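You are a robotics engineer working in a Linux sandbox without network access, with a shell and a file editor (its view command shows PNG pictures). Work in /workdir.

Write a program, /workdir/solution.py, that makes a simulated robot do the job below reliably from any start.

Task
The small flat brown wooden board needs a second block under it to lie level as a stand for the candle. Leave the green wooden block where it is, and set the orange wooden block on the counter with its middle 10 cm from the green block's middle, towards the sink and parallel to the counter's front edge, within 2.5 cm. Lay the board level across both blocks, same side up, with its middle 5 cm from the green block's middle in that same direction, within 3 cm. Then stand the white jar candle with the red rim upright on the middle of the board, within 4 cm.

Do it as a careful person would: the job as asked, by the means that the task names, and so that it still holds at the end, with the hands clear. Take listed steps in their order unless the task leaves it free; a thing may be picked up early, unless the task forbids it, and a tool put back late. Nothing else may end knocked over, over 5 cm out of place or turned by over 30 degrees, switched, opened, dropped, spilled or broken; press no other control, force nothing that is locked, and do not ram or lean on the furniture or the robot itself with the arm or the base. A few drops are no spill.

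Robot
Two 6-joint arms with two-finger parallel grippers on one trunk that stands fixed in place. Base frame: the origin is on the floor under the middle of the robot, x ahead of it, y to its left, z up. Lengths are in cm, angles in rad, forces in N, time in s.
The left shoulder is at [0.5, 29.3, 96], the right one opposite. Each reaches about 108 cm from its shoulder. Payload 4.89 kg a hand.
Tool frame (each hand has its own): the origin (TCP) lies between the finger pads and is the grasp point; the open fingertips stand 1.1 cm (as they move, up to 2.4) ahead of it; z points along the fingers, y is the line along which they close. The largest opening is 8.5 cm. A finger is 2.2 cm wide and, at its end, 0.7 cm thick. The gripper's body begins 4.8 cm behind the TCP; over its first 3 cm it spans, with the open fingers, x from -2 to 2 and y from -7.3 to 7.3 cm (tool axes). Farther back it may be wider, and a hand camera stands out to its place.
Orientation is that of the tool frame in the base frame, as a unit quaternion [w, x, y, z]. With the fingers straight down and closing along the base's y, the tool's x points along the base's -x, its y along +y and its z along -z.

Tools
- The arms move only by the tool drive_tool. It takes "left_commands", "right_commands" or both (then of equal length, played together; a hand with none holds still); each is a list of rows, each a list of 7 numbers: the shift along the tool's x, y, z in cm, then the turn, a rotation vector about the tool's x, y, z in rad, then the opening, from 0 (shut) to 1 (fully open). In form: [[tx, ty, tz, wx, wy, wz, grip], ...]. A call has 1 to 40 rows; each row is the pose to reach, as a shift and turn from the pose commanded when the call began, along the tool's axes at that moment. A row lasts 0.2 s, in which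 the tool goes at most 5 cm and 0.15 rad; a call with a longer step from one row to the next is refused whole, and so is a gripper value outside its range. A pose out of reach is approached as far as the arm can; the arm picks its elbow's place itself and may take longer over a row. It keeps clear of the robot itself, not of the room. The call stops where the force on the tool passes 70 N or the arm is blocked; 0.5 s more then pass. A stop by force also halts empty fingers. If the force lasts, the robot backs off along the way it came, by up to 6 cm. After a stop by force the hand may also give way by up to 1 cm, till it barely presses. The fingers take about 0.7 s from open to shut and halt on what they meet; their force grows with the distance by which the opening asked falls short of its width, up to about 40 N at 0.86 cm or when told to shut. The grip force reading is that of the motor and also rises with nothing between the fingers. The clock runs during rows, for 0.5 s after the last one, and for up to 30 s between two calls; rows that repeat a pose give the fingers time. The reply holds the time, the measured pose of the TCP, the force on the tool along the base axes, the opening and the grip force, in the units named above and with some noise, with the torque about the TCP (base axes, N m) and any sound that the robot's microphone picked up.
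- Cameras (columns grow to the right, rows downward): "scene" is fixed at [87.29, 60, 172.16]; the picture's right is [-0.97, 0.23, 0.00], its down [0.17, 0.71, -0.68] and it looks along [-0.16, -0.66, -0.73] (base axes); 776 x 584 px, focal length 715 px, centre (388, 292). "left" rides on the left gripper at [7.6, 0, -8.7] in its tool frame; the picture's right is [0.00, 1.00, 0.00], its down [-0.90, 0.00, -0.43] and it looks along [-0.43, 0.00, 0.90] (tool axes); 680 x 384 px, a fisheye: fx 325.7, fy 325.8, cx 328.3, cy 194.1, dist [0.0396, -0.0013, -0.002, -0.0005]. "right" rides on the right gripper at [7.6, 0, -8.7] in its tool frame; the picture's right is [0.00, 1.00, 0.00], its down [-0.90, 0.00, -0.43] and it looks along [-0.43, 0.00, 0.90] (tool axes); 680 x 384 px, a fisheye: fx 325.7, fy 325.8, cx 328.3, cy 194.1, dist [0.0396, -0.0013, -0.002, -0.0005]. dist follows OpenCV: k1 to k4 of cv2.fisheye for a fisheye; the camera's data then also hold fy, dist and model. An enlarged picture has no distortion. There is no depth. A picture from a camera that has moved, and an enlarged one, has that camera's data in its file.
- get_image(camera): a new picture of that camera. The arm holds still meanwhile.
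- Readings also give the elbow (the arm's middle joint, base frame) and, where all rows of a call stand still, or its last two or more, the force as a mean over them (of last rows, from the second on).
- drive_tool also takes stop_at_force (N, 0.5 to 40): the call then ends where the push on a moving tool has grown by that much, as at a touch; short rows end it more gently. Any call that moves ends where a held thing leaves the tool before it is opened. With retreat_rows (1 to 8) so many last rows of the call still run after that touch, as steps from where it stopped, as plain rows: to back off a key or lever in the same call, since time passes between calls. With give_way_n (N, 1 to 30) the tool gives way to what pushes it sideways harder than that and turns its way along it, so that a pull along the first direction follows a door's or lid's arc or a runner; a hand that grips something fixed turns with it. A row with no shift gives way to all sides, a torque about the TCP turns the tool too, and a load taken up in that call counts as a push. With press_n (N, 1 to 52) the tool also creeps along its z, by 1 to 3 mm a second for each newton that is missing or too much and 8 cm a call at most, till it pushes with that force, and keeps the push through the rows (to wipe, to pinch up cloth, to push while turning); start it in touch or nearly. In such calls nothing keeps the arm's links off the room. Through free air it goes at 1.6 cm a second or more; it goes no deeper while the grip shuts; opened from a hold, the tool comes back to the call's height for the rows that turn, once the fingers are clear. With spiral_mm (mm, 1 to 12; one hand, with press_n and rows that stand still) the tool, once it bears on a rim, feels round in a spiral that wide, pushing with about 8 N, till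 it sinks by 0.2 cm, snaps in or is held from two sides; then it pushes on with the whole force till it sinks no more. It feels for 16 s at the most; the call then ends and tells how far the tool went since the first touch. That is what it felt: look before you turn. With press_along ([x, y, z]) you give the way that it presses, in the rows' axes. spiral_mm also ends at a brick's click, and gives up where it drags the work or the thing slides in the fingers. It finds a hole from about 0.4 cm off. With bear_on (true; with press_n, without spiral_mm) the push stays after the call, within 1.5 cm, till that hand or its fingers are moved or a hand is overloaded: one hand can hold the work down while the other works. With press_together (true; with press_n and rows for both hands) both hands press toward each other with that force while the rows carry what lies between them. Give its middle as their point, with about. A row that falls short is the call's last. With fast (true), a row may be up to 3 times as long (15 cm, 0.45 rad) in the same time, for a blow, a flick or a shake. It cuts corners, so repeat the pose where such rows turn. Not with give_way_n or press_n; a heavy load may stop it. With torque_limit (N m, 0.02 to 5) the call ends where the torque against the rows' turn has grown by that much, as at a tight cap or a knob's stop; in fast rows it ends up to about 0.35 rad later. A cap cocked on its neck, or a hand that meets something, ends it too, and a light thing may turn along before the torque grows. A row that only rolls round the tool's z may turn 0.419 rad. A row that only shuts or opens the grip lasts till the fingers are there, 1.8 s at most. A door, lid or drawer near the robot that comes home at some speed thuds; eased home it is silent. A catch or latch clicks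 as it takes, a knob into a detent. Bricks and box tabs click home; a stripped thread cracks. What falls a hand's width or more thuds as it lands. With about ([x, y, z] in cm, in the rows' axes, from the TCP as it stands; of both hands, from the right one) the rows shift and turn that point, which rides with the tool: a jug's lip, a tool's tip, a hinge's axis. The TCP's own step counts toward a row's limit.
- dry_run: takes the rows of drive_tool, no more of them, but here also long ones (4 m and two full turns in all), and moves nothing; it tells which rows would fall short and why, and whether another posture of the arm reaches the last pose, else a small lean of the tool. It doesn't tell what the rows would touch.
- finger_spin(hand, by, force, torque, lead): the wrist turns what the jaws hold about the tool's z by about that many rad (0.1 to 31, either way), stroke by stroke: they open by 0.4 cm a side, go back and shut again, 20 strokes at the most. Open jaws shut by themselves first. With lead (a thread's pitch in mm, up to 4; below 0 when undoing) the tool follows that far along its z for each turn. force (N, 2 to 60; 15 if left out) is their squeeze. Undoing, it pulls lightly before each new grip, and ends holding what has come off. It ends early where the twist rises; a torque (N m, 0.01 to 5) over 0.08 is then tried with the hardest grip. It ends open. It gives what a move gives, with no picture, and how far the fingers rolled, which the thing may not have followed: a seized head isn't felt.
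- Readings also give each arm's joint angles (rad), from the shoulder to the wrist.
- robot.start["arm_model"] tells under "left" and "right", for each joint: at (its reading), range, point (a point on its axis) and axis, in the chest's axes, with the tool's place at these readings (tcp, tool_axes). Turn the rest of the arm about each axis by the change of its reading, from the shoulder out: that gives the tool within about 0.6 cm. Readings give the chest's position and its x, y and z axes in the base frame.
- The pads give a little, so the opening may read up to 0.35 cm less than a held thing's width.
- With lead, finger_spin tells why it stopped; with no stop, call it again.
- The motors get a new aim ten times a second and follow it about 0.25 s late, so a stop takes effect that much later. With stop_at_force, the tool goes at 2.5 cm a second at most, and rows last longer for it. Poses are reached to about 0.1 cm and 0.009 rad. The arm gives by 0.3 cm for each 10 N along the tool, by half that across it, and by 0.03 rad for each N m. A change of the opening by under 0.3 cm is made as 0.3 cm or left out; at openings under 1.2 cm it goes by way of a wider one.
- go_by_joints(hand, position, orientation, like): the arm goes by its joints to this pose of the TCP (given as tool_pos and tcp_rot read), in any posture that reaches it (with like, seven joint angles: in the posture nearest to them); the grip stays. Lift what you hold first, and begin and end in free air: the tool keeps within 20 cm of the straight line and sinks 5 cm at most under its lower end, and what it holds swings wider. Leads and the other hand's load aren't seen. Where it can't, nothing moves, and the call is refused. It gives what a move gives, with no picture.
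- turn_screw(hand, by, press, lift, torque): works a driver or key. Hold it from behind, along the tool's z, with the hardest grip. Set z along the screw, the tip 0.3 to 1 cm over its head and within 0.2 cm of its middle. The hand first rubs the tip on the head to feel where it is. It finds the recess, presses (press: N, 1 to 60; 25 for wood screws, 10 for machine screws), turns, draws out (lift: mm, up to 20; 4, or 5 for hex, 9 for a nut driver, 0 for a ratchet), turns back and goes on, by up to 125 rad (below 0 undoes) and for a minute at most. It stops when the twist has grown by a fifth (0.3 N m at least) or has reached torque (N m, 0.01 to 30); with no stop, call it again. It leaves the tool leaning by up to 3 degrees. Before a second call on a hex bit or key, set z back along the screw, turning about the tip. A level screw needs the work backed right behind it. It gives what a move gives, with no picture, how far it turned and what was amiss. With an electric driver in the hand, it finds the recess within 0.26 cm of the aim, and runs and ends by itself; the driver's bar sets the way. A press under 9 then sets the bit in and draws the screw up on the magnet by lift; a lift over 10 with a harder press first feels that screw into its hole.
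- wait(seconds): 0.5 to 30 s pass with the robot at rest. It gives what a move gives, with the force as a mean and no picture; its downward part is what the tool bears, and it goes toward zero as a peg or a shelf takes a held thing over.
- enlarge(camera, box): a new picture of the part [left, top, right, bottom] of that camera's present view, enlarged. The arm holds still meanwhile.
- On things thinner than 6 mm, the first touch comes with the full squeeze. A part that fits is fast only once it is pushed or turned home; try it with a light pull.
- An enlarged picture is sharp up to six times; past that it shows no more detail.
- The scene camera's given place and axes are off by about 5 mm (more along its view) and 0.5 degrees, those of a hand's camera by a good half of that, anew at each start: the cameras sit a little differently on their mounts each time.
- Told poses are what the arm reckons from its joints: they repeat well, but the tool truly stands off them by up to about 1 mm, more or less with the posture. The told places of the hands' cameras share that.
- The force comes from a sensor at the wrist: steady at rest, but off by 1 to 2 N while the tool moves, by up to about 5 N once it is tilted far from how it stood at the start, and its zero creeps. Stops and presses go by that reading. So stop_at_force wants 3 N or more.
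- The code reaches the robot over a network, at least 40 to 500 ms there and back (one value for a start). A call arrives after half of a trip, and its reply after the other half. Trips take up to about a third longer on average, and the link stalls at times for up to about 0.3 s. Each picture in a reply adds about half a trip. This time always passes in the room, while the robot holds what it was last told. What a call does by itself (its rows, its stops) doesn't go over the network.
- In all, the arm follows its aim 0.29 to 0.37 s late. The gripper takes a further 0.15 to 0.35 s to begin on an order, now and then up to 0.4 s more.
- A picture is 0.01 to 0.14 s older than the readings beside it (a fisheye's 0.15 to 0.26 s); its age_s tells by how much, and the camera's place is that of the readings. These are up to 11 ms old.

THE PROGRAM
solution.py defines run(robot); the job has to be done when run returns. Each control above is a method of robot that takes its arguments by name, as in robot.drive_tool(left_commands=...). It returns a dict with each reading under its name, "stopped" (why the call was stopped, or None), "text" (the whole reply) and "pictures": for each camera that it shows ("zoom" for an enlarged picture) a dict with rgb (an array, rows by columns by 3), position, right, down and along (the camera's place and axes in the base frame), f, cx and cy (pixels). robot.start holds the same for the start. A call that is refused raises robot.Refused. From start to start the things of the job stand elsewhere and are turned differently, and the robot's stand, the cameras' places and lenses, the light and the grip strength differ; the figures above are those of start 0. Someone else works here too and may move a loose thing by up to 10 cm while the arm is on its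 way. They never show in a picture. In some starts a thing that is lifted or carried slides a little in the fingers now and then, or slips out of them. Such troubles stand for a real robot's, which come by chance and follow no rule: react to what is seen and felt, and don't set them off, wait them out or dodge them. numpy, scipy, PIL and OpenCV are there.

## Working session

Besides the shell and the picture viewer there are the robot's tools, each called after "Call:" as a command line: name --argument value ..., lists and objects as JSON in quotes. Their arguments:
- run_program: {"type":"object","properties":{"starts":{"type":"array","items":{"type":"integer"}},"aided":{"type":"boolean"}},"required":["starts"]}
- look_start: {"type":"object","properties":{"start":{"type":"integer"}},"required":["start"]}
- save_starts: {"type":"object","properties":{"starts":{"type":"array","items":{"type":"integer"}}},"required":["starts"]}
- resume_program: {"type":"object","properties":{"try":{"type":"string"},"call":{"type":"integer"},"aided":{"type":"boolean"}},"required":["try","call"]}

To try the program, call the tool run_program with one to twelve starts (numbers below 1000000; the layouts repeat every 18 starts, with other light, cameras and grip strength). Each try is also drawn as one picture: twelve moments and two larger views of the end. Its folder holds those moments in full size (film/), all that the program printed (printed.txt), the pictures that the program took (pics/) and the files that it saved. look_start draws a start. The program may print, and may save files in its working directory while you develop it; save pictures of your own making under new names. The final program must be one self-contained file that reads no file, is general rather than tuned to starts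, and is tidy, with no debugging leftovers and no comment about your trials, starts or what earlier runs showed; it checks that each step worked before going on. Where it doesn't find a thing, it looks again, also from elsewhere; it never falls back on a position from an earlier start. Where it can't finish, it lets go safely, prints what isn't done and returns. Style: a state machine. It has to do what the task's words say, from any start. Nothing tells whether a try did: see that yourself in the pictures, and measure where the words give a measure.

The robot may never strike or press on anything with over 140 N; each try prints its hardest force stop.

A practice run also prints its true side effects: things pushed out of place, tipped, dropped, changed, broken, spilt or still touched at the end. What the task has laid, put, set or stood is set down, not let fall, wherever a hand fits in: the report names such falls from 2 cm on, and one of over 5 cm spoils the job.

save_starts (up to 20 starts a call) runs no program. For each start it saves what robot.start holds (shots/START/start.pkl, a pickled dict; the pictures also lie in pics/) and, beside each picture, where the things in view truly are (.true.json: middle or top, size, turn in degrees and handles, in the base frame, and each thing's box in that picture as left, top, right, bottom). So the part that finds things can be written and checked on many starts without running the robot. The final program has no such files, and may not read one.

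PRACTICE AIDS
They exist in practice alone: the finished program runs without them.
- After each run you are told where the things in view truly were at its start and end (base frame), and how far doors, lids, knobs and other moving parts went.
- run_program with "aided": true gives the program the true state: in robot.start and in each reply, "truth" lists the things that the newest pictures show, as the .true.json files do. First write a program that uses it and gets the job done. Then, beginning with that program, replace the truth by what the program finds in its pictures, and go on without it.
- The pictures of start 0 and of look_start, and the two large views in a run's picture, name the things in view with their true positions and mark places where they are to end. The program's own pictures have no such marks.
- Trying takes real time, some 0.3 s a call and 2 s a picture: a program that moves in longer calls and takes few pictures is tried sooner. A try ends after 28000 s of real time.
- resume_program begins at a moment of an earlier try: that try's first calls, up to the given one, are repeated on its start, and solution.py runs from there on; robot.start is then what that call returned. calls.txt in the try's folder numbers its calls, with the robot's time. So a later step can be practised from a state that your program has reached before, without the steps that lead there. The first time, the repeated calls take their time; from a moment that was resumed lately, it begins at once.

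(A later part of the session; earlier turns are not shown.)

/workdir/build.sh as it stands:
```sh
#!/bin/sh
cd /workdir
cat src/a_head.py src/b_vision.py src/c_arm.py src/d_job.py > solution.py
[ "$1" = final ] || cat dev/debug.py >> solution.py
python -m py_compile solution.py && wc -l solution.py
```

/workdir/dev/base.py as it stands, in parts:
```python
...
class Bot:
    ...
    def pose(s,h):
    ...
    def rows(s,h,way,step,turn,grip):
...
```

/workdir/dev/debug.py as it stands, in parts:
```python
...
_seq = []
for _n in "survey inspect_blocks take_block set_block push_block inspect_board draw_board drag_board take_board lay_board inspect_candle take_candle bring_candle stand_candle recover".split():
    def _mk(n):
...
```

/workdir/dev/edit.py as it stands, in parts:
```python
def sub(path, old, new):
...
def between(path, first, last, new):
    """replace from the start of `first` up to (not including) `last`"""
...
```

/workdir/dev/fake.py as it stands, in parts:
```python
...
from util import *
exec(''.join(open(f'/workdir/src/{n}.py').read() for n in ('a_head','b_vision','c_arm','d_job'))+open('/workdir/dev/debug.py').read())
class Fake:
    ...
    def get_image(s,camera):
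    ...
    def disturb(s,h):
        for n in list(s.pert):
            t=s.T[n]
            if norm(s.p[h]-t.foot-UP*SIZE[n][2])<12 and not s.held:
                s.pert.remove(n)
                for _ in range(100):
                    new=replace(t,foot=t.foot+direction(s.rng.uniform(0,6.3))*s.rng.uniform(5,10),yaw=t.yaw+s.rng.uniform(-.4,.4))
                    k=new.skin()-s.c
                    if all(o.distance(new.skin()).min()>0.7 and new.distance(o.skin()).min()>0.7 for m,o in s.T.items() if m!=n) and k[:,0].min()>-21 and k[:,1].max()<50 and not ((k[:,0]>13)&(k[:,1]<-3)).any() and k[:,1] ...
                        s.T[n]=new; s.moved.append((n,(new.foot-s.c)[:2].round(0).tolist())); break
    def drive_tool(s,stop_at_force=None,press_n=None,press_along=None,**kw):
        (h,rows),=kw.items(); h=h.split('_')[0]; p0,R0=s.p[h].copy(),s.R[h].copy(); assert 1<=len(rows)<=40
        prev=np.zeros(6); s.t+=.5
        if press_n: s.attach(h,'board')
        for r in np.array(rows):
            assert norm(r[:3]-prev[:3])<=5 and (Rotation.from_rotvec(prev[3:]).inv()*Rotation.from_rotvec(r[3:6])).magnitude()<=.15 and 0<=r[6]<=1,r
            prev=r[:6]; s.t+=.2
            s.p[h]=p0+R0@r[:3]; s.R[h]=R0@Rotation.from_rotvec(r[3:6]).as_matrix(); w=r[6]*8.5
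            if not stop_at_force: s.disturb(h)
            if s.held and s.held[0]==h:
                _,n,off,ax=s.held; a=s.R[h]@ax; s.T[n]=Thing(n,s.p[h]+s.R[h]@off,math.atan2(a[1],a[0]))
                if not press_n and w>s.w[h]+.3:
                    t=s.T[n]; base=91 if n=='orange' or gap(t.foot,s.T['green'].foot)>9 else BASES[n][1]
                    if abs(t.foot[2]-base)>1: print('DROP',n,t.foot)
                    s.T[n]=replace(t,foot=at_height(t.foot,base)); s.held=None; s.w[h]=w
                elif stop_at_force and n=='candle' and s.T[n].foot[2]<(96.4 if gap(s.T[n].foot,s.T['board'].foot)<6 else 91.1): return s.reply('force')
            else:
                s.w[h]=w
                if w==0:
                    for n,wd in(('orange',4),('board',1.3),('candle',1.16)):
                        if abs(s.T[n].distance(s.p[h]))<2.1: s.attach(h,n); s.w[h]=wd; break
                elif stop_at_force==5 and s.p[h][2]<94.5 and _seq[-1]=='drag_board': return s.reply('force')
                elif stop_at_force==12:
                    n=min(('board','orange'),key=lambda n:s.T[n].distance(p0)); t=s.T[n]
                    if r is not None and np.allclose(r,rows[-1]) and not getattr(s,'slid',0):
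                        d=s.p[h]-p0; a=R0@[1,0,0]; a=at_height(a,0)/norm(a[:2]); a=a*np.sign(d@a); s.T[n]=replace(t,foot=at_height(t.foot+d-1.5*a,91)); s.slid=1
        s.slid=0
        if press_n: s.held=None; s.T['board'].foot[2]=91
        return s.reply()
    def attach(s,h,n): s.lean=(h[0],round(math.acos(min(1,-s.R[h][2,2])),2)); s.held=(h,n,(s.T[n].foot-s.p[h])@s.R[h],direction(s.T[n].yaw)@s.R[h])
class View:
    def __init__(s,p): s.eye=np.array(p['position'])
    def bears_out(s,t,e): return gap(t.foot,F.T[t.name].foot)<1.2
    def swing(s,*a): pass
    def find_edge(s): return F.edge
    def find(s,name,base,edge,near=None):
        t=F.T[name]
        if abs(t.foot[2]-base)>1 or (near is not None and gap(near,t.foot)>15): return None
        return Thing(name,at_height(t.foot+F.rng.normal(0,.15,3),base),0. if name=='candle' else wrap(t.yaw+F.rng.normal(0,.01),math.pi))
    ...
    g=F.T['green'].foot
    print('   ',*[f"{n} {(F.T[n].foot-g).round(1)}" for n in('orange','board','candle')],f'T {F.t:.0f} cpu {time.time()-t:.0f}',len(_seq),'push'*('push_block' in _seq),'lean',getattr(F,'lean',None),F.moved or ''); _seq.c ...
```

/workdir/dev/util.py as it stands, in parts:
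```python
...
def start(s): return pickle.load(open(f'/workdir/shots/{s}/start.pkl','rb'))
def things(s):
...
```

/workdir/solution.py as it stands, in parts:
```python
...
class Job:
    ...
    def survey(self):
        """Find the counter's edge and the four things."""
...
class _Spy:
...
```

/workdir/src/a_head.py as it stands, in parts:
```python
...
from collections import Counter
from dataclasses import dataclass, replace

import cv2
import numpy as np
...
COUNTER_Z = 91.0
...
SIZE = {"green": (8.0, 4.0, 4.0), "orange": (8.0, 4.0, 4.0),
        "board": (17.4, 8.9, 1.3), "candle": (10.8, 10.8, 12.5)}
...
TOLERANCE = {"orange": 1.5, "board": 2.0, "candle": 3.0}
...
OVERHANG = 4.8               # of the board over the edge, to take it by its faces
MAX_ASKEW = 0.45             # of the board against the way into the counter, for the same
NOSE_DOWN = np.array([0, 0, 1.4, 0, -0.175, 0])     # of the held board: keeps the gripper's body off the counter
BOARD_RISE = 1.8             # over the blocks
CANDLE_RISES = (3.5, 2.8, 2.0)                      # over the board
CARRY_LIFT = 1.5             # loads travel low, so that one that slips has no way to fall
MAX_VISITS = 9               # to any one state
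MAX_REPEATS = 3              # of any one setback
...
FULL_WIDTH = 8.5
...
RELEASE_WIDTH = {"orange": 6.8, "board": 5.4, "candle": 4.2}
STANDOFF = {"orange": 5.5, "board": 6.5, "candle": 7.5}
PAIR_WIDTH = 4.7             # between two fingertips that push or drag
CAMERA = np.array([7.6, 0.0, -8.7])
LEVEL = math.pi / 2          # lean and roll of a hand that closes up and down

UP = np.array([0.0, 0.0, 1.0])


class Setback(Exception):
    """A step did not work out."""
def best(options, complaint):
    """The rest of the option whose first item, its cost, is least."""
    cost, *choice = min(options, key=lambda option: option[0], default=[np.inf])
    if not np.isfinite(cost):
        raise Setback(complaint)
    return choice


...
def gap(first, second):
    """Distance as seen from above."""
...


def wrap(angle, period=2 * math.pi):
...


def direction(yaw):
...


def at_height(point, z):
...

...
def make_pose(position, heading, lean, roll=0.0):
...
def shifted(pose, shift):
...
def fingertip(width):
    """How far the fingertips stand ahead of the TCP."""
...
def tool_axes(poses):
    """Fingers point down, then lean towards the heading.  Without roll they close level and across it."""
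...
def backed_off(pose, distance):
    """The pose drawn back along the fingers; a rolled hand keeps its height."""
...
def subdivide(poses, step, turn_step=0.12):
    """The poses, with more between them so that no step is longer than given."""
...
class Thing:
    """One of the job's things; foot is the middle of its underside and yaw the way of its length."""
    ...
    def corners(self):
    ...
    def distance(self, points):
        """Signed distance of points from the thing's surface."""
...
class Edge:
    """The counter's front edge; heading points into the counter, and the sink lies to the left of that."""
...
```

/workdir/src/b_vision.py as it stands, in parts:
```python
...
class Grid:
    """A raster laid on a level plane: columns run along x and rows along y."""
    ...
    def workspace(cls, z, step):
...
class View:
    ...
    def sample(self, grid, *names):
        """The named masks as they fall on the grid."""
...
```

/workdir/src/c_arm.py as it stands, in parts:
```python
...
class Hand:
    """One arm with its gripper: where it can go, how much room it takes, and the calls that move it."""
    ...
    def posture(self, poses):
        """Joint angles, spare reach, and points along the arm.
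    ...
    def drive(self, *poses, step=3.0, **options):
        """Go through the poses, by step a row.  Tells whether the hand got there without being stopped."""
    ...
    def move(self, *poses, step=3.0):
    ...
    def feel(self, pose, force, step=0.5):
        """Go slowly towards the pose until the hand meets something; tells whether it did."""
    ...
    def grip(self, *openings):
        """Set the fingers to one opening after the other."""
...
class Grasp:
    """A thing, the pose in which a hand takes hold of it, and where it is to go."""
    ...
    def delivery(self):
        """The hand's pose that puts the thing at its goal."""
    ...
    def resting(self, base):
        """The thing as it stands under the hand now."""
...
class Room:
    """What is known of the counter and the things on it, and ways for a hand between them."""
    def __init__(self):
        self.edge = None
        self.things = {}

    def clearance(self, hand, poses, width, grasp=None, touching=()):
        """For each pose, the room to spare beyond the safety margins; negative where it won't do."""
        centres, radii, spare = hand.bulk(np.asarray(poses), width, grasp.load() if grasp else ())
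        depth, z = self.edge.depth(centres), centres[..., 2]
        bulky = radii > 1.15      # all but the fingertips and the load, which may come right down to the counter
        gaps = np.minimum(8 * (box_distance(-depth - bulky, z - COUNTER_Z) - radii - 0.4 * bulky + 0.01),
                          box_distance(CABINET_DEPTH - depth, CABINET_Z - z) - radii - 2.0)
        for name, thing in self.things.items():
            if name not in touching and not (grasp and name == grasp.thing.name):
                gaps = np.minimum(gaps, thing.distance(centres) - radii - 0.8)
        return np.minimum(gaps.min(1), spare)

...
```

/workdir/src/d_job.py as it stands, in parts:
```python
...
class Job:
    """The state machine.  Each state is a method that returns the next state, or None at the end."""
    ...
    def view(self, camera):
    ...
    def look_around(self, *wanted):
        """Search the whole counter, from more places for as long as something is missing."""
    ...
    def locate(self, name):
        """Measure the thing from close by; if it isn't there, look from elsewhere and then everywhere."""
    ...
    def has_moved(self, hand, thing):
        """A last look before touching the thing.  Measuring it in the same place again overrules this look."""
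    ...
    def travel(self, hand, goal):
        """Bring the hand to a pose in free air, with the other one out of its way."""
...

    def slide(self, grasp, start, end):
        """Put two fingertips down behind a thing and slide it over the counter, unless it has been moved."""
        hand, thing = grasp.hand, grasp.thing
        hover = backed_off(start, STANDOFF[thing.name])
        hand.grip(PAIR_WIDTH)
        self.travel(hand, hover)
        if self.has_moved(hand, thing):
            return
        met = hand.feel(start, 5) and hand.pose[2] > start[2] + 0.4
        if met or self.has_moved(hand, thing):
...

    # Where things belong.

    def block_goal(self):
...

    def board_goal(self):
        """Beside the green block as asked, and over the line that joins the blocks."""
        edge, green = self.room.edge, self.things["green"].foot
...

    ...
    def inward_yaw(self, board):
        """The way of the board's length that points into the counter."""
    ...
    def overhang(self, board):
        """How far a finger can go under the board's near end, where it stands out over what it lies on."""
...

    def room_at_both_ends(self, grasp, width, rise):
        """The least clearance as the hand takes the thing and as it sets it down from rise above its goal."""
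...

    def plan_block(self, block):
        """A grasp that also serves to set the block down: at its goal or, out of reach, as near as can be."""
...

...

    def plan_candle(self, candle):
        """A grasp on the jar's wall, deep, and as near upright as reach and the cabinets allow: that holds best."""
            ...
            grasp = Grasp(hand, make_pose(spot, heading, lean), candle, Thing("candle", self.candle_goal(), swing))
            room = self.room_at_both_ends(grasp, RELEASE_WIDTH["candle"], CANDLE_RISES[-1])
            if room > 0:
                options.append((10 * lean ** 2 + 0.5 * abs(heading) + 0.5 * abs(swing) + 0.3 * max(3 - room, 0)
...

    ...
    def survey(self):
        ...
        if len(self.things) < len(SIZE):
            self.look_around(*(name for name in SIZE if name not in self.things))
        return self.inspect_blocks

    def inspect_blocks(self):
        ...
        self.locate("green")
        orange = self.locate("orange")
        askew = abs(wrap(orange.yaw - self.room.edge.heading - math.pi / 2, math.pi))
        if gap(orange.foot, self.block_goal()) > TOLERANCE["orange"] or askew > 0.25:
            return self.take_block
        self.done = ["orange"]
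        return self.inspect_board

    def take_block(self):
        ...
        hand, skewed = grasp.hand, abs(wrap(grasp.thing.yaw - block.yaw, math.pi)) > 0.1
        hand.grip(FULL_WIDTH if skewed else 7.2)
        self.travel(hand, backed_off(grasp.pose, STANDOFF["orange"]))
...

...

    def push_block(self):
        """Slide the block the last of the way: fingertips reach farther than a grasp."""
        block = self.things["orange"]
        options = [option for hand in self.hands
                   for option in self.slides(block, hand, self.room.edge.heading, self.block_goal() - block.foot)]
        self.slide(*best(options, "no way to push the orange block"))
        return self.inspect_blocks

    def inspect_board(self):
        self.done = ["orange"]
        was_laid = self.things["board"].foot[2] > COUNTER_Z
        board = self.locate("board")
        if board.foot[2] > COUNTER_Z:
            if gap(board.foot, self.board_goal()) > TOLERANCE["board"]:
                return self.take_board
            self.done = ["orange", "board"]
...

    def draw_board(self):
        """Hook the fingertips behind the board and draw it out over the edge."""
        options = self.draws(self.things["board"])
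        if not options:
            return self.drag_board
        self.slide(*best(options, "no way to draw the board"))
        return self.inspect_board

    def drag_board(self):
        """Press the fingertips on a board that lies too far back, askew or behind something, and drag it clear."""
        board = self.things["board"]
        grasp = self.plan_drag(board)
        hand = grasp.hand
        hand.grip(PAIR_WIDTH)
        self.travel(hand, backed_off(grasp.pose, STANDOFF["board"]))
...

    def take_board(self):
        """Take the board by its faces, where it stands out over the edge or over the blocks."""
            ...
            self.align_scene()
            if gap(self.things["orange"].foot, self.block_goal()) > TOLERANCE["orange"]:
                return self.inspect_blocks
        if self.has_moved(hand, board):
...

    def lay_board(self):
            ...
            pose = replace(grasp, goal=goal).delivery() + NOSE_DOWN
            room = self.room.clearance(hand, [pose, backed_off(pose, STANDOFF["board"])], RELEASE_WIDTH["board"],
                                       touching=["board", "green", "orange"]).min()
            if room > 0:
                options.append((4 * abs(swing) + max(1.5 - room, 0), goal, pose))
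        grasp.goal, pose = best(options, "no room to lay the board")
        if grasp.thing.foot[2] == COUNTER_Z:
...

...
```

View /workdir/pics/v.png

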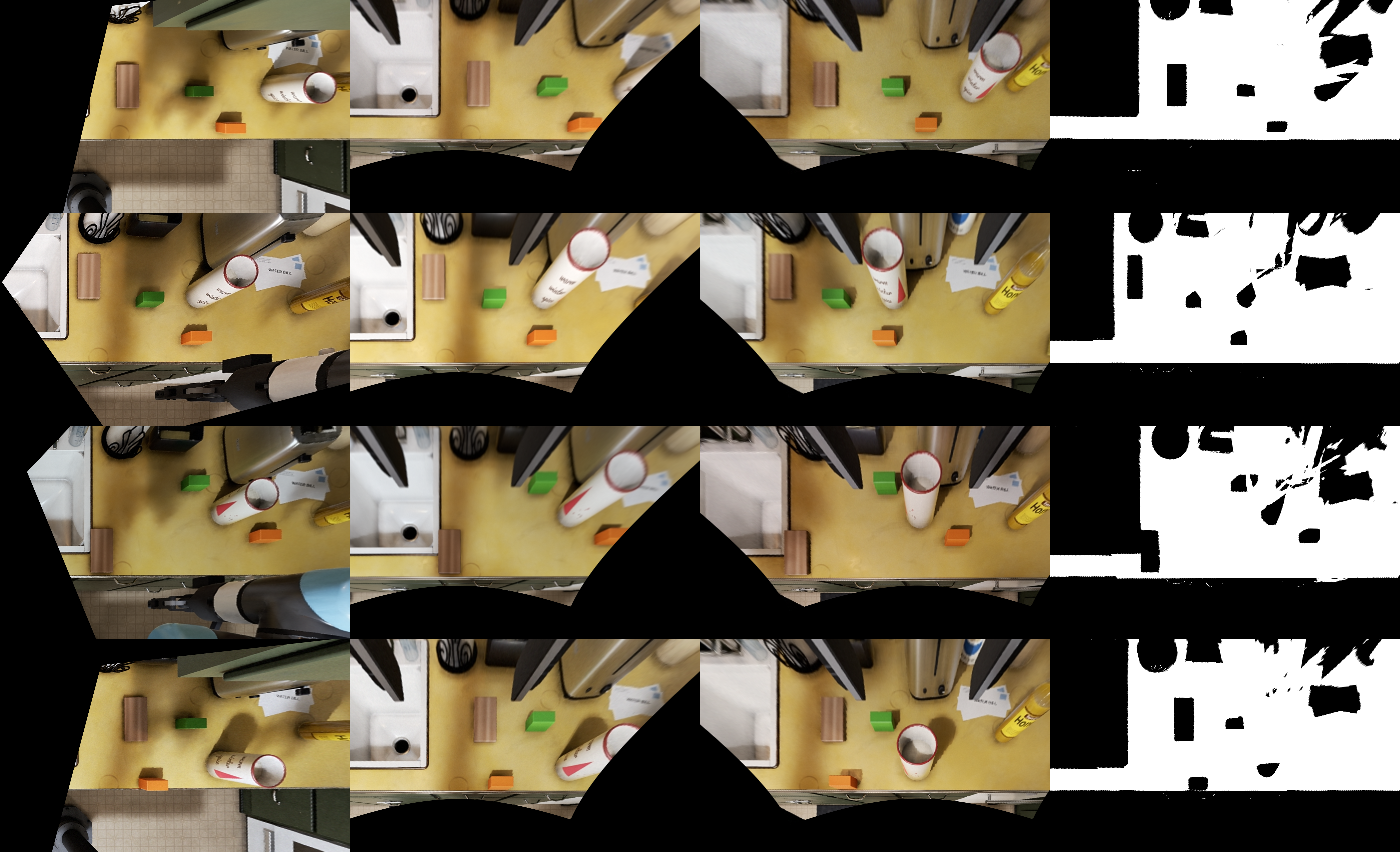

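```bash
cd /workdir && cp -r src old/src_v2 && python - <<'E'
import sys; sys.path.insert(0,'dev')
from edit import *
A,C,D='src/a_head.py','src/c_arm.py','src/d_job.py'
sub(A,"MAX_VISITS = 9               # to any one state","MAX_VISITS = 14              # to any one state")
sub(A,"PAIR_WIDTH = 4.7             # between two fingertips that push or drag\n","PAIR_WIDTH = 4.7             # between two fingertips that push side by side\nSHUT_WIDTH = 1.3             # of fingers that push with their back\n")
sub(A,'UP = np.array([0.0, 0.0, 1.0])\n','UP = np.array([0.0, 0.0, 1.0])\nBARRED = 100.0               # the cost from which on an option won\'t do\n')
sub(A,'''    cost, *choice = min(options, key=lambda option: option[0], default=[np.inf])
    if not np.isfinite(cost):
        raise Setback(complaint)
    return choice
''','''    cost, *choice = min(options, key=lambda option: option[0], default=[BARRED])
    if cost >= BARRED:
        raise Setback(complaint)
    return choice


def least_cost(options):
    return min(option[0] for option in options)


def crowding(room, least):
    """The cost of a lack of room."""
    return 4 * max(-room, 0) + BARRED * (room < least)
''')
sub(C,'''        self.edge = None
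        self.things = {}

''','''        self.edge = None
        self.things = {}
        self.unfit = None        # points where no thing is to be slid: off the counter, in the sink, on clutter

    def chart(self, views):
        grid = Grid.workspace(COUNTER_Z, 1.0)
        bare = np.max([view.sample(grid, "counter")[0] for view in views], 0) > 0.5
        taken = np.min([thing.distance(grid.points) for thing in self.things.values()], 0) < 2.5
        self.unfit = grid.points[~bare & ~taken] + 0.1 * UP

    def unfit_area(self, thing):
        return int((thing.distance(self.unfit) < 0).sum())

''')
between(D,"    def slide(self, grasp, start, end):","    # Where things belong.",'''    def slide(self, grasp, start, width):
        """Put the fingertips down behind a thing and slide it over the counter, unless it has been moved."""
        hand, thing = grasp.hand, grasp.thing
        hover = backed_off(start, STANDOFF[thing.name])
        hand.grip(width)
        self.travel(hand, hover)
        if self.has_moved(hand, thing):
            return
        met = hand.feel(start, 5) and hand.pose[2] > start[2] + 0.4
        if met or self.has_moved(hand, thing):
            hand.move(hover, step=1.0)
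            return
        blocked = not hand.drive(grasp.pose, grasp.delivery(), step=0.5, stop_at_force=12)
        self.things[thing.name] = grasp.resting(COUNTER_Z)
        clear = hand.pose + (start - grasp.pose) / 2
        hand.drive(clear, backed_off(clear, STANDOFF[thing.name]), step=1.0)
        if blocked:
            raise Setback(f"the {thing.name} would not slide")

''')
E
cat dev/edit.py; grep -n "Where things belong" src/d_job.py
```

```text
def sub(path, old, new):
    path='/workdir/'+path; s=open(path).read(); assert s.count(old)==1, (path, s.count(old), old); open(path,'w').write(s.replace(old,new))
def between(path, first, last, new):
    """replace from the start of `first` up to (not including) `last`"""
    path='/workdir/'+path; s=open(path).read(); i=s.index(first); j=s.index(last,i); open(path,'w').write(s[:i]+new+s[j:])
227:    # Where things belong.
```

```bash
cd /workdir && python - <<'E'
import sys; sys.path.insert(0,'dev')
from edit import *
A,C,D='src/a_head.py','src/c_arm.py','src/d_job.py'
between(D,"    def plan_block(self, block):","    def plan_candle(self, candle):",'''    def pinches(self, block):
        """The ways, with their costs, to take the block across its width."""
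        options = []
        for hand, half_turns, (skew, aside), lean in itertools.product(
                self.hands, (-1, 0, 1), ((0, 0), (-0.5, 0), (0.5, 0), (0, -2.2), (0, 2.2)),
                (0, -0.2, 0.2, -0.4, 0.4, -0.55, 0.55)):
            yaw = block.yaw + half_turns * math.pi + skew
            pose = make_pose(block.foot + aside * direction(yaw) + (2.5 + 0.5 * abs(lean)) * UP, yaw, lean)
            room = self.room_to_come_and_go(hand, pose, "orange", PINCH_WIDTH)
            cost = 3 * abs(lean) + 8 * abs(skew) + 1.5 * abs(aside) + 0.3 * abs(yaw - hand.pose[3])
            options.append((cost + max(2 - room, 0) + crowding(room, 0), Grasp(hand, pose, replace(block, yaw=yaw))))
        return options

    def plan_block(self, block):
        """A pinch that also serves to set the block down: at its goal or, out of reach, as near as can be."""
        edge, options = self.room.edge, []
        for cost, pinch in self.pinches(block):
            for shortfall in (0, 4, 7, 10, 13, 16, 20) if cost < BARRED else ():
                goal = Thing("orange", self.block_goal() - shortfall * edge.inward, edge.heading + math.pi / 2)
                grasp = replace(pinch, goal=goal)
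                room = self.room_to_come_and_go(grasp.hand, grasp.delivery(), "orange", PINCH_WIDTH, CARRY_LIFT)
                if room > 0:
                    options.append((cost + shortfall + max(2 - room, 0) + 0.01 * gap(grasp.hand.pose, grasp.pose), grasp))
                    break
        return best(options, "no way to carry the orange block")[0]

    def slides(self, thing, goal, push, offset=0.0):
        """The ways, with their costs, to slide the thing to the goal by pushing square on a side, in this direction.

        Away from the robot and towards it, two fingertips push side by side; crosswise, the shut fingers' back does.
        """
        name, edge, way, options = thing.name, self.room.edge, direction(push), []
        heading = edge.heading + wrap(push - edge.heading, math.pi / 2)
        width = PAIR_WIDTH if abs(way @ direction(heading)) > 0.5 else SHUT_WIDTH
        spot = thing.foot + way * ((thing.corners() - thing.foot) @ way).min() + offset * np.cross(UP, way)
        fingers = np.array(list(itertools.product((-1.1, 1.1), (-width / 2 - 0.7, width / 2 + 0.7),
                                                  np.linspace(-3, fingertip(width), 30))))
        for hand, lean in itertools.product(self.hands, (0.0, 0.2, 0.35, 0.5, 0.62, 0.72, 0.82)):
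            outline = fingers @ tool_axes(make_pose(UP, heading, lean)).T
            z = COUNTER_Z + 0.3 * SIZE[name][2] - outline[:, 2].min()
            tips = outline[outline[:, 2] + z < thing.top]
            touch = tips.mean(0) + way * ((tips - tips.mean(0)) @ way).max()
            grasp = Grasp(hand, make_pose(at_height(spot - touch, z), heading, lean), thing, goal)
            start, end = shifted(grasp.pose, -1.5 * way), grasp.delivery()
            free = [backed_off(start, STANDOFF[name]), start, backed_off(end, STANDOFF[name])]
            room = min(self.room.clearance(hand, free, width, touching=[name]).min(),
                       self.room.clearance(hand, subdivide([grasp.pose, end], 1.5), width, grasp).min())
            options.append((lean + crowding(room, -0.5) + 0.01 * gap(hand.pose, start), grasp, start, width))
        return options

    def draws(self, board):
        """The ways, with their costs, to draw the board out over the edge, along its length or a little aslant."""
        edge, yaw, options = self.room.edge, self.inward_yaw(board), []
        if abs(yaw - edge.heading) > MAX_ASKEW:
            return [(2 * BARRED + 20 * abs(yaw - edge.heading),)]
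        to_go = (OVERHANG - self.overhang(board)) * math.cos(yaw - edge.heading)
        for skew in (0, -0.12, 0.12, -0.24, 0.24):
            way = direction(yaw + skew)
            goal = replace(board, foot=board.foot - to_go * way / (way @ edge.inward))
            options += [(cost + 3 * abs(skew), *rest) for cost, *rest in self.slides(board, goal, yaw + math.pi)]
        return options

    def plan_nudge(self, thing, next_cost):
        """A short slide that leaves the thing where the next step costs least.

        Friction lets a push go a little aslant of a side, and a push that passes the middle by a lever turns the thing.
        """
        length, width, _ = SIZE[thing.name]
        present, options = next_cost(thing), []
        for side, (slant, share), distance in itertools.product(
                range(4), ((0, 0), (-0.26, 0), (0.26, 0), (0, -0.3), (0, 0.3)), (2.5, 5, 8)):
            depth, breadth = (width, length) if side % 2 else (length, width)
            push, lever = thing.yaw + side * math.pi / 2, share * breadth
            swing = -distance * lever / (0.17 * (length ** 2 + width ** 2))
            goal = Thing(thing.name, thing.foot + distance * direction(push + slant + swing / 2), thing.yaw + swing)
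            if abs(swing) > 0.7 or self.room.unfit_area(goal) > self.room.unfit_area(thing) + 0.1 * length * width:
                continue
            cost, *slide = min(self.slides(thing, goal, push, lever - depth / 2 * math.tan(slant)), key=itemgetter(0))
            if cost < BARRED and (future := next_cost(goal)) < present - 0.5:
                options.append((future / 4 + cost / 4 + 0.05 * distance + abs(swing), *slide))
        return best(options, f"no way to bring the {thing.name} into the open")

''')
between(D,"    def room_at_both_ends(self, grasp, width, rise):","    def pinches(self, block):",'''    def room_to_come_and_go(self, hand, pose, name, width, rise=0.0):
        """The least clearance as the hand comes to a thing or leaves it, and as it holds it higher by rise."""
        poses = [backed_off(pose, 0.7), backed_off(pose, STANDOFF[name]), *([shifted(pose, rise * UP)] if rise else [])]
        return self.room.clearance(hand, poses, width, touching=[name]).min()

''')
sub(D,'''            room = self.room_at_both_ends(grasp, RELEASE_WIDTH["candle"], CANDLE_RISES[-1])
''','''            room = min(self.room_to_come_and_go(hand, pose, "candle", RELEASE_WIDTH["candle"], rise)
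                       for pose, rise in ((grasp.pose, 0.0), (grasp.delivery(), CANDLE_RISES[-1])))
''')
sub(A,'PAIR_WIDTH = 4.7 ','PINCH_WIDTH = 7.2            # to come down over the block\nPAIR_WIDTH = 4.7 ')
sub(A,'from dataclasses import dataclass, replace\n','from dataclasses import dataclass, replace\nfrom operator import itemgetter\n')
sub(A,'key=lambda option: option[0], default','key=itemgetter(0), default')
sub(D,"hand.grip(FULL_WIDTH if skewed else 7.2)","hand.grip(FULL_WIDTH if skewed else PINCH_WIDTH)")
sub(D,'''            self.look_around(*(name for name in SIZE if name not in self.things))
''','''            self.look_around(*(name for name in SIZE if name not in self.things))
        self.room.chart([scene, *views])
''')
sub(D,'''        orange = self.locate("orange")
        askew = abs(wrap(orange.yaw - self.room.edge.heading - math.pi / 2, math.pi))
        if gap(orange.foot, self.block_goal()) > TOLERANCE["orange"] or askew > 0.25:
            return self.take_block
''','''        orange = self.locate("orange")
        if not self.is_set(orange):
            return self.take_block if least_cost(self.pinches(orange)) < BARRED else self.nudge_block
''')
sub(D,'''    def board_goal(self):
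''','''    def is_set(self, block):
        askew = abs(wrap(block.yaw - self.room.edge.heading - math.pi / 2, math.pi))
        return gap(block.foot, self.block_goal()) < TOLERANCE["orange"] and askew < 0.25

    def board_goal(self):
''')
between(D,"    def push_block(self):","    def inspect_board(self):",'''    def push_block(self):
        """Slide the block the last of the way: fingertips reach farther than a pinch."""
        block, heading = self.things["orange"], self.room.edge.heading
        goal = Thing("orange", self.block_goal(), heading + math.pi / 2)
        push = heading + wrap(block.yaw - goal.yaw, math.pi)
        self.slide(*best(self.slides(block, goal, push), "no way to push the orange block"))
        return self.inspect_blocks

    def nudge_block(self):
        """Slide a block that stands too far off or too close to something for a pinch."""
        self.slide(*self.plan_nudge(self.things["orange"],
                                    lambda block: 0 if self.is_set(block) else least_cost(self.pinches(block))))
        return self.inspect_blocks

''')
between(D,"        options = self.draws(self.things[\"board\"])","    def take_board(self):",'''        options = self.draws(self.things["board"])
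        if least_cost(options) >= BARRED:
            return self.nudge_board
        self.slide(*best(options, "no way to draw the board"))
        return self.inspect_board

    def nudge_board(self):
        """Slide a board that lies too far back, askew or behind something to be drawn."""
        self.slide(*self.plan_nudge(self.things["board"], lambda board: least_cost(self.draws(board))))
        return self.inspect_board

''')
sub(D,'''            if gap(self.things["orange"].foot, self.block_goal()) > TOLERANCE["orange"]:
''','''            if not self.is_set(self.things["orange"]):
''')
sub('dev/debug.py',"push_block inspect_board draw_board drag_board","push_block nudge_block inspect_board draw_board nudge_board")
s=open('dev/fake.py').read()
i=s.index("                elif stop_at_force==5 and"); j=s.index("        s.slid=0")
s=s[:i]+'''                elif stop_at_force==12 and np.allclose(r,rows[-1]) and not getattr(s,'slid',0):
                    g=LAST[0]; t=s.T[g.thing.name]; s.slid=1
                    if gap(t.foot,g.thing.foot)<1.5: s.T[t.name]=replace(t,foot=t.foot+g.goal.foot-g.thing.foot,yaw=t.yaw+wrap(g.goal.yaw-g.thing.yaw,math.pi)*s.rng.uniform(.6,1.1))
'''+s[j:]
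s=s.replace("class View:","LAST=[0]; _sl=Job.slide\ndef _s2(j,g,*a): LAST[0]=g; _sl(j,g,*a)\nJob.slide=_s2\nclass View:")
s=s.replace("    def swing(s,*a): pass","    def swing(s,*a): pass\n    def sample(s,g,n):\n        k=g.points-F.c; d=k[...,0]+21.5; Y=k[...,1]\n        return [1.*((d>0)&~((Y>49)&(d>9))&(d<48)&~((d>35)&(Y<-4)))]")
s=s.replace("yaw=t.yaw+s.rng.uniform(-.4,.4))","yaw=t.yaw+s.rng.uniform(-.4,.4)*(sys.argv[3]=='p'))")
s=s.replace("'push'*('push_block' in _seq)","'push'*('push_block' in _seq),*[n for n in _seq if 'nudge' in n]")
open('dev/fake.py','w').write(s)
E
(python dev/fake.py 0 17 > /tmp/f1.txt 2>&1 &) ; for k in 8 19 60; do python dev/fake.py $k $k p; done; sleep 60; cat /tmp/f1.txt | paste - - | cut -c1-170
```

```text
8 The job is done.
    orange [-0.  10.2  0. ] board [-0.4  5.1  4. ] candle [0.1 4.9 5.3] T 217 cpu 8 23  nudge_block lean ('r', 0.15) [('candle', [-13.0, -6.0]), ('orange', [14.0, 18.0])]
19 The job is done.
    orange [ 0.2 10.1  0. ] board [-0.1  5.1  4. ] candle [0.2 5.2 5.3] T 185 cpu 8 22  nudge_block lean ('r', 0.15) [('orange', [-14.0, 8.0]), ('candle', [-4.0, -21.0])]
60 The job is done.
    orange [-0.2  9.8  0. ] board [-0.3  4.7  4. ] candle [-0.1  5.1  5.3] T 332 cpu 28 36  nudge_block nudge_board nudge_board nudge_board nudge_board lean ('l', 0.45) [('orange', [-4.0, -1.0]), ('board', [18.0, 41.0]), ('candle', [-2.0, -3.0])]
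0 The job is done.	    orange [-0.1 10.2  0. ] board [0.1 4.9 4. ] candle [0.1 4.9 5.3] T 163 cpu 3 16  lean ('r', 0.3) 
1 The job is done.	    orange [-0.   9.9  0. ] board [-0.3  5.2  4. ] candle [0.2 5.3 5.3] T 146 cpu 2 16  lean ('r', 0.15) 
2 lay_board: no way to bring the board over the stand	The job is done.
    orange [ 0.1 10.1  0. ] board [-0.1  4.8  4. ] candle [0.3 4.5 5.3] T 246 cpu 3 24 push lean ('r', 0.65) 	3 The job is done.
    orange [ 0.3 10.   0. ] board [-0.2  5.1  4. ] candle [0.1 5.1 5.3] T 161 cpu 2 16  lean ('r', 0.15) 	4 The job is done.
    orange [-0.1 10.1  0. ] board [-0.2  5.2  4. ] candle [0.1 5.2 5.3] T 159 cpu 2 16  lean ('r', 0.15) 	5 The job is done.
    orange [-0.2 10.2  0. ] board [-0.1  5.1  4. ] candle [-0.   5.   5.3] T 152 cpu 2 16  lean ('r', 0.15) 	6 The job is done.
    orange [ 0.4 10.2  0. ] board [-0.1  5.   4. ] candle [0.3 5.2 5.3] T 163 cpu 3 16  lean ('l', 0.55) 	7 The job is done.
    orange [-0.1 10.2  0. ] board [-0.3  5.2  4. ] candle [-0.1  5.2  5.3] T 148 cpu 2 16  lean ('r', 0.15) 	8 The job is done.
    orange [-0.3 10.   0. ] board [-0.3  4.6  4. ] candle [0.  4.7 5.3] T 166 cpu 2 19  lean ('l', 0.3) 	9 The job is done.
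    orange [-0.1  9.8  0. ] board [-0.5  4.9  4. ] candle [0.  4.7 5.3] T 163 cpu 2 16  lean ('r', 0.3) 	10 The job is done.
    orange [ 0.4 10.1  0. ] board [0.2 4.8 4. ] candle [0.4 4.8 5.3] T 166 cpu 2 16  lean ('r', 0.3) 	11 The job is done.
    orange [-0.2  9.9  0. ] board [-0.5  4.9  4. ] candle [-0.3  4.6  5.3] T 147 cpu 2 16  lean ('r', 0.15) 	12 The job is done.
    orange [0.3 9.8 0. ] board [-0.5  4.8  4. ] candle [0.1 4.8 5.3] T 152 cpu 2 16  lean ('r', 0.15) 	13 The job is done.
    orange [-0. 10.  0.] board [-0.2  5.   4. ] candle [-0.   4.8  5.3] T 169 cpu 3 16  lean ('r', 0.3) 	14 The job is done.
    orange [-0.   9.9  0. ] board [-0.2  4.8  4. ] candle [-0.1  4.7  5.3] T 164 cpu 2 16  lean ('l', 0.3) 	15 The job is done.
    orange [ 0.4 10.1  0. ] board [-0.1  4.8  4. ] candle [0.3 5.  5.3] T 158 cpu 2 16  lean ('l', 0.3) 	16 The job is done.
    orange [ 0.2 10.2  0. ] board [-0.3  4.9  4. ] candle [0.  4.9 5.3] T 152 cpu 2 16  lean ('r', 0.15) 	17 The job is done.
    orange [-0.2  9.5  0. ] board [-0.5  5.   4. ] candle [-0.1  5.   5.3] T 158 cpu 2 16  lean ('r', 0.3) 	
```

```bash
cd /workdir && python dev/fake.py 2 2; grep -n "STATE\|SETBACK" /tmp/log.txt | sed -n 8,22p | cut -c1-330; cat > /tmp/t.py <<'E'
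import sys; sys.path.insert(0,'/workdir/dev')
from util import *
exec(''.join(open(f'/workdir/src/{n}.py').read() for n in ('a_head','b_vision','c_arm','d_job')))
class R: start=start(2)
room=Room(); room.edge=Edge(np.array([64.5,0,91]),0.)
h=Hand(R,'left')
for sw in (0,-.1,-.2,-.35,-.5,.1,.2):
    g=np.array([100.,-5.3,95]); 
    p=make_pose(g+(3.6-2.4-8.7)*direction(sw)+.65*UP,sw,LEVEL,LEVEL)+NOSE_DOWN
    P=np.array([p,shifted(p,1.8*UP),backed_off(p,6.5)])
    print(sw,room.clearance(h,P,1.3).round(1),h.posture(P)[1].round(1),h.posture(P)[0][1].round(2))
E
python /tmp/t.py
```

```text
2 lay_board: no way to bring the board over the stand
The job is done.
    orange [ 0.1 10.1  0. ] board [-0.1  4.8  4. ] candle [0.3 4.5 5.3] T 246 cpu 3 24 push lean ('r', 0.65) 
66:STATE inspect_blocks | green [99.96, -10.24, 91.0] yaw -90 seen 1.00; orange [99.97, -0.24, 91.0] yaw -90 seen 1.00; board [74.23, 25.24, 91.0] yaw 1 seen 1.00; candle [89.59, -23.46, 91.0] yaw 0 seen 1.00 | edge ([64.5, 0.0, 91.0], np.float64(0.0))
76:STATE inspect_board | green [100.2, -10.42, 91.0] yaw 90 seen 1.00; orange [100.14, -0.37, 91.0] yaw 90 seen 1.00; board [74.23, 25.24, 91.0] yaw 1 seen 1.00; candle [89.59, -23.46, 91.0] yaw 0 seen 1.00 | edge ([64.5, 0.0, 91.0], np.float64(0.0))
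81:STATE draw_board | green [100.2, -10.42, 91.0] yaw 90 seen 1.00; orange [100.14, -0.37, 91.0] yaw 90 seen 1.00; board [74.25, 25.35, 91.0] yaw -1 seen 1.00; candle [89.59, -23.46, 91.0] yaw 0 seen 1.00 | edge ([64.5, 0.0, 91.0], np.float64(0.0))
94:STATE inspect_board | green [100.2, -10.42, 91.0] yaw 90 seen 1.00; orange [100.14, -0.37, 91.0] yaw 90 seen 1.00; board [68.39, 25.4, 91.0] yaw -1 seen 1.00; candle [89.59, -23.46, 91.0] yaw 0 seen 1.00 | edge ([64.5, 0.0, 91.0], np.float64(0.0))
100:STATE take_board | green [100.2, -10.42, 91.0] yaw 90 seen 1.00; orange [100.14, -0.37, 91.0] yaw 90 seen 1.00; board [68.65, 25.31, 91.0] yaw -1 seen 1.00; candle [89.59, -23.46, 91.0] yaw 0 seen 1.00 | edge ([64.5, 0.0, 91.0], np.float64(0.0))
117:STATE lay_board | green [100.2, -10.42, 91.0] yaw 90 seen 1.00; orange [100.14, -0.37, 91.0] yaw 90 seen 1.00; board [68.65, 25.31, 91.0] yaw -1 seen 1.00; candle [89.59, -23.46, 91.0] yaw 0 seen 1.00 | edge ([64.5, 0.0, 91.0], np.float64(0.0))
118:STATE recover | green [100.2, -10.42, 91.0] yaw 90 seen 1.00; orange [100.14, -0.37, 91.0] yaw 90 seen 1.00; board [68.65, 25.31, 91.0] yaw -1 seen 1.00; candle [89.59, -23.46, 91.0] yaw 0 seen 1.00 | edge ([64.5, 0.0, 91.0], np.float64(0.0))
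130:STATE inspect_blocks | green [100.2, -10.42, 91.0] yaw 90 seen 1.00; orange [100.14, -0.37, 91.0] yaw 90 seen 1.00; board [68.64, 25.44, 91.0] yaw -1 seen 1.00; candle [89.59, -23.46, 91.0] yaw 0 seen 1.00 | edge ([64.5, 0.0, 91.0], np.float64(0.0))
141:STATE inspect_board | green [100.43, -9.98, 91.0] yaw 90 seen 1.00; orange [100.05, -0.14, 91.0] yaw 90 seen 1.00; board [68.64, 25.44, 91.0] yaw -1 seen 1.00; candle [89.59, -23.46, 91.0] yaw 0 seen 1.00 | edge ([64.5, 0.0, 91.0], np.float64(0.0))
148:STATE take_board | green [100.43, -9.98, 91.0] yaw 90 seen 1.00; orange [100.05, -0.14, 91.0] yaw 90 seen 1.00; board [68.4, 25.25, 91.0] yaw 0 seen 1.00; candle [89.59, -23.46, 91.0] yaw 0 seen 1.00 | edge ([64.5, 0.0, 91.0], np.float64(0.0))
165:STATE lay_board | green [100.43, -9.98, 91.0] yaw 90 seen 1.00; orange [100.05, -0.14, 91.0] yaw 90 seen 1.00; board [68.4, 25.25, 91.0] yaw 0 seen 1.00; candle [89.59, -23.46, 91.0] yaw 0 seen 1.00 | edge ([64.5, 0.0, 91.0], np.float64(0.0))
179:STATE inspect_board | green [100.43, -9.98, 91.0] yaw 90 seen 1.00; orange [100.05, -0.14, 91.0] yaw 90 seen 1.00; board [100.01, -4.98, 95.0] yaw 0 seen 1.00; candle [89.59, -23.46, 91.0] yaw 0 seen 1.00 | edge ([64.5, 0.0, 91.0], np.float64(0.0))
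188:STATE inspect_candle | green [100.43, -9.98, 91.0] yaw 90 seen 1.00; orange [100.05, -0.14, 91.0] yaw 90 seen 1.00; board [99.73, -5.74, 95.0] yaw 0 seen 1.00; candle [89.59, -23.46, 91.0] yaw 0 seen 1.00 | edge ([64.5, 0.0, 91.0], np.float64(0.0))
193:STATE take_candle | green [100.43, -9.98, 91.0] yaw 90 seen 1.00; orange [100.05, -0.14, 91.0] yaw 90 seen 1.00; board [99.73, -5.74, 95.0] yaw 0 seen 1.00; candle [89.69, -23.27, 91.0] yaw 0 seen 1.00 | edge ([64.5, 0.0, 91.0], np.float64(0.0))
203:STATE bring_candle | green [100.43, -9.98, 91.0] yaw 90 seen 1.00; orange [100.05, -0.14, 91.0] yaw 90 seen 1.00; board [99.73, -5.74, 95.0] yaw 0 seen 1.00; candle [89.69, -23.27, 91.0] yaw 0 seen 1.00 | edge ([64.5, 0.0, 91.0], np.float64(0.0))
0 [1.3 0.3 4.7] [ 1.3  0.3 12.3] [ 0.48  1.25  0.24 -0.28 -2.04  1.66]
-0.1 [4.7 5.7 4.7] [ 6.8  5.7 15.1] [ 0.44  1.12  0.49 -0.15 -1.9   1.63]
-0.2 [4.7 9.2 4.7] [ 9.7  9.2 17.1] [ 0.4   1.06  0.61 -0.08 -1.77  1.61]
-0.35 [ 4.7 11.1  4.7] [11.6 11.1 18.7] [ 0.33  1.01  0.71 -0.03 -1.55  1.57]
-0.5 [ 4.7 11.4  4.7] [11.9 11.4 19. ] [ 0.27  1.    0.73 -0.02 -1.34  1.53]
0.1 [-5.2 -6.3  4.7] [-5.2 -6.3  8. ] [ 0.51  1.37  0.   -0.42 -2.17  1.69]
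0.2 [-12.8 -13.8  -3.1] [-12.8 -13.8  -3.1] [ 0.54  1.37  0.   -0.43 -2.3   1.73]
```

```bash
cd /workdir && python - <<'E'
import sys; sys.path.insert(0,'dev')
from edit import *
A,C,D='src/a_head.py','src/c_arm.py','src/d_job.py'
sub(D,'''            room = self.room.clearance(hand, [pose, backed_off(pose, STANDOFF["board"])], RELEASE_WIDTH["board"],
                                       touching=["board", "green", "orange"]).min()
            if room > 0:
                options.append((4 * abs(swing) + max(1.5 - room, 0), goal, pose))
''','''            poses = [pose, shifted(pose, BOARD_RISE * UP), backed_off(pose, STANDOFF["board"])]
            room = self.room.clearance(hand, poses, RELEASE_WIDTH["board"], touching=["board", "green", "orange"]).min()
            options.append((4 * abs(swing) + 0.3 * max(4 - room, 0) + crowding(room, 0), goal, pose))
''')
E
cat > dev/sum.sh <<'E'
#!/bin/sh
cat "$@" | grep -v "^    orange" | grep -v "^[0-9]* The job is done" | uniq | head -40; cat "$@" | grep -c "The job is done"; cat "$@" | grep nudge_ | sed 's/.*cpu/cpu/; s/nudge_//g' | cut -c1-200
E
chmod +x dev/sum.sh
(python dev/fake.py 0 53 q > /tmp/f1.txt 2>&1 &) ; python dev/fake.py 54 107 q > /tmp/f2.txt 2>&1; sleep 30; dev/sum.sh /tmp/f1.txt /tmp/f2.txt
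```

```text
54
cpu 10 21  board lean ('r', 0.15) [('board', [15.0, 32.0])]
cpu 19 28  block board board lean ('r', 0.55) [('orange', [-4.0, -1.0]), ('candle', [7.0, -8.0]), ('board', [18.0, 44.0])]
cpu 6 22  block lean ('r', 0.15) [('orange', [-11.0, -1.0]), ('board', [9.0, 45.0])]
```

```bash
cd /workdir && sleep 45; pgrep -f fake.py; dev/sum.sh /tmp/f1.txt; tail -3 /tmp/f1.txt
```

```text
54
cpu 12 23  board lean ('r', 0.15) [('orange', [3.0, 2.0]), ('board', [6.0, 27.0])]
cpu 16 28  board board lean ('l', 0.45) [('orange', [-8.0, -8.0]), ('board', [18.0, 44.0]), ('candle', [5.0, 3.0])]
cpu 8 23  block lean ('r', 0.15) [('candle', [-13.0, -6.0]), ('orange', [14.0, 18.0])]
cpu 11 21  board lean ('l', 0.45) [('board', [-8.0, 40.0])]
cpu 18 34  board board board lean ('l', 0.45) [('orange', [-6.0, -5.0]), ('board', [20.0, 39.0]), ('candle', [2.0, 2.0])]
cpu 10 19  board lean ('r', 0.3) [('board', [13.0, 30.0])]
cpu 11 25  board lean ('r', 0.3) [('orange', [-10.0, -3.0]), ('board', [5.0, 30.0]), ('candle', [7.0, -18.0])]
cpu 8 21  board lean ('l', 0.55) [('board', [16.0, 38.0])]
cpu 19 29  board board board lean ('r', 0.3) [('orange', [-12.0, 23.0]), ('board', [18.0, 41.0])]
    orange [0.4 9.9 0. ] board [0.  5.2 4. ] candle [0.2 5.2 5.3] T 180 cpu 3 20  lean ('r', 0.15) [('board', [10.0, 39.0]), ('candle', [-10.0, -23.0])]
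53 The job is done.
    orange [-0.2  9.9  0. ] board [-0.4  5.1  4. ] candle [-0.2  4.9  5.3] T 184 cpu 4 20  lean ('r', 0.3) [('orange', [-6.0, 6.0]), ('candle', [-7.0, -25.0])]
```

```bash
cd /workdir && cat > dev/x_nudge.py <<'E'

def run(robot):
    spy = _Spy(robot); job = Job(spy); job.survey()
    def truth(th):
        rep = spy.get_image(camera="scene"); T = rep["truth"]
        if isinstance(T, dict): T = T["things"]
        t = min([t for t in T if t["name"] in ("butter dish lid", "building brick")], key=lambda t: gap(np.array(t["centre"]), th.foot))
        return np.array(t["centre"]), t["yaw"], t["tilt"]
    for name, way, slant, share, distance in (("board", -1.57, -0.26, 0, 8), ("board", 1.57, 0.26, 0, 8), ("board", -1.57, 0, 0.3, 5),
                                             ("orange", -1.57, 0, 0, 5), ("orange", 3.14, 0.26, 0, 2.5), ("orange", 0, 0, 0.3, 2.5)):
        thing = job.locate(name); c0, y0, _ = truth(thing)
        length, width, _ = SIZE[name]
        side = round((way - thing.yaw) / (math.pi / 2))
        depth, breadth = (width, length) if side % 2 else (length, width)
        push, lever = thing.yaw + side * math.pi / 2, share * breadth
        swing = -distance * lever / (0.17 * (length ** 2 + width ** 2))
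        goal = Thing(thing.name, thing.foot + distance * direction(push + slant + swing / 2), thing.yaw + swing)
        try:
            s = best(job.slides(thing, goal, push, lever - depth / 2 * math.tan(slant)), "none"); job.slide(*s)
        except Setback as e: print(name, e); continue
        c1, y1, t1 = truth(goal); print(name, "lean", s[0].pose[4], "want", (goal.foot - thing.foot)[:2].round(1), round(math.degrees(swing)), "got", (c1 - c0).round(1), y1 - y0, t1)
E
./build.sh && cat dev/x_nudge.py >> solution.py
```

```text
1350 solution.py
```

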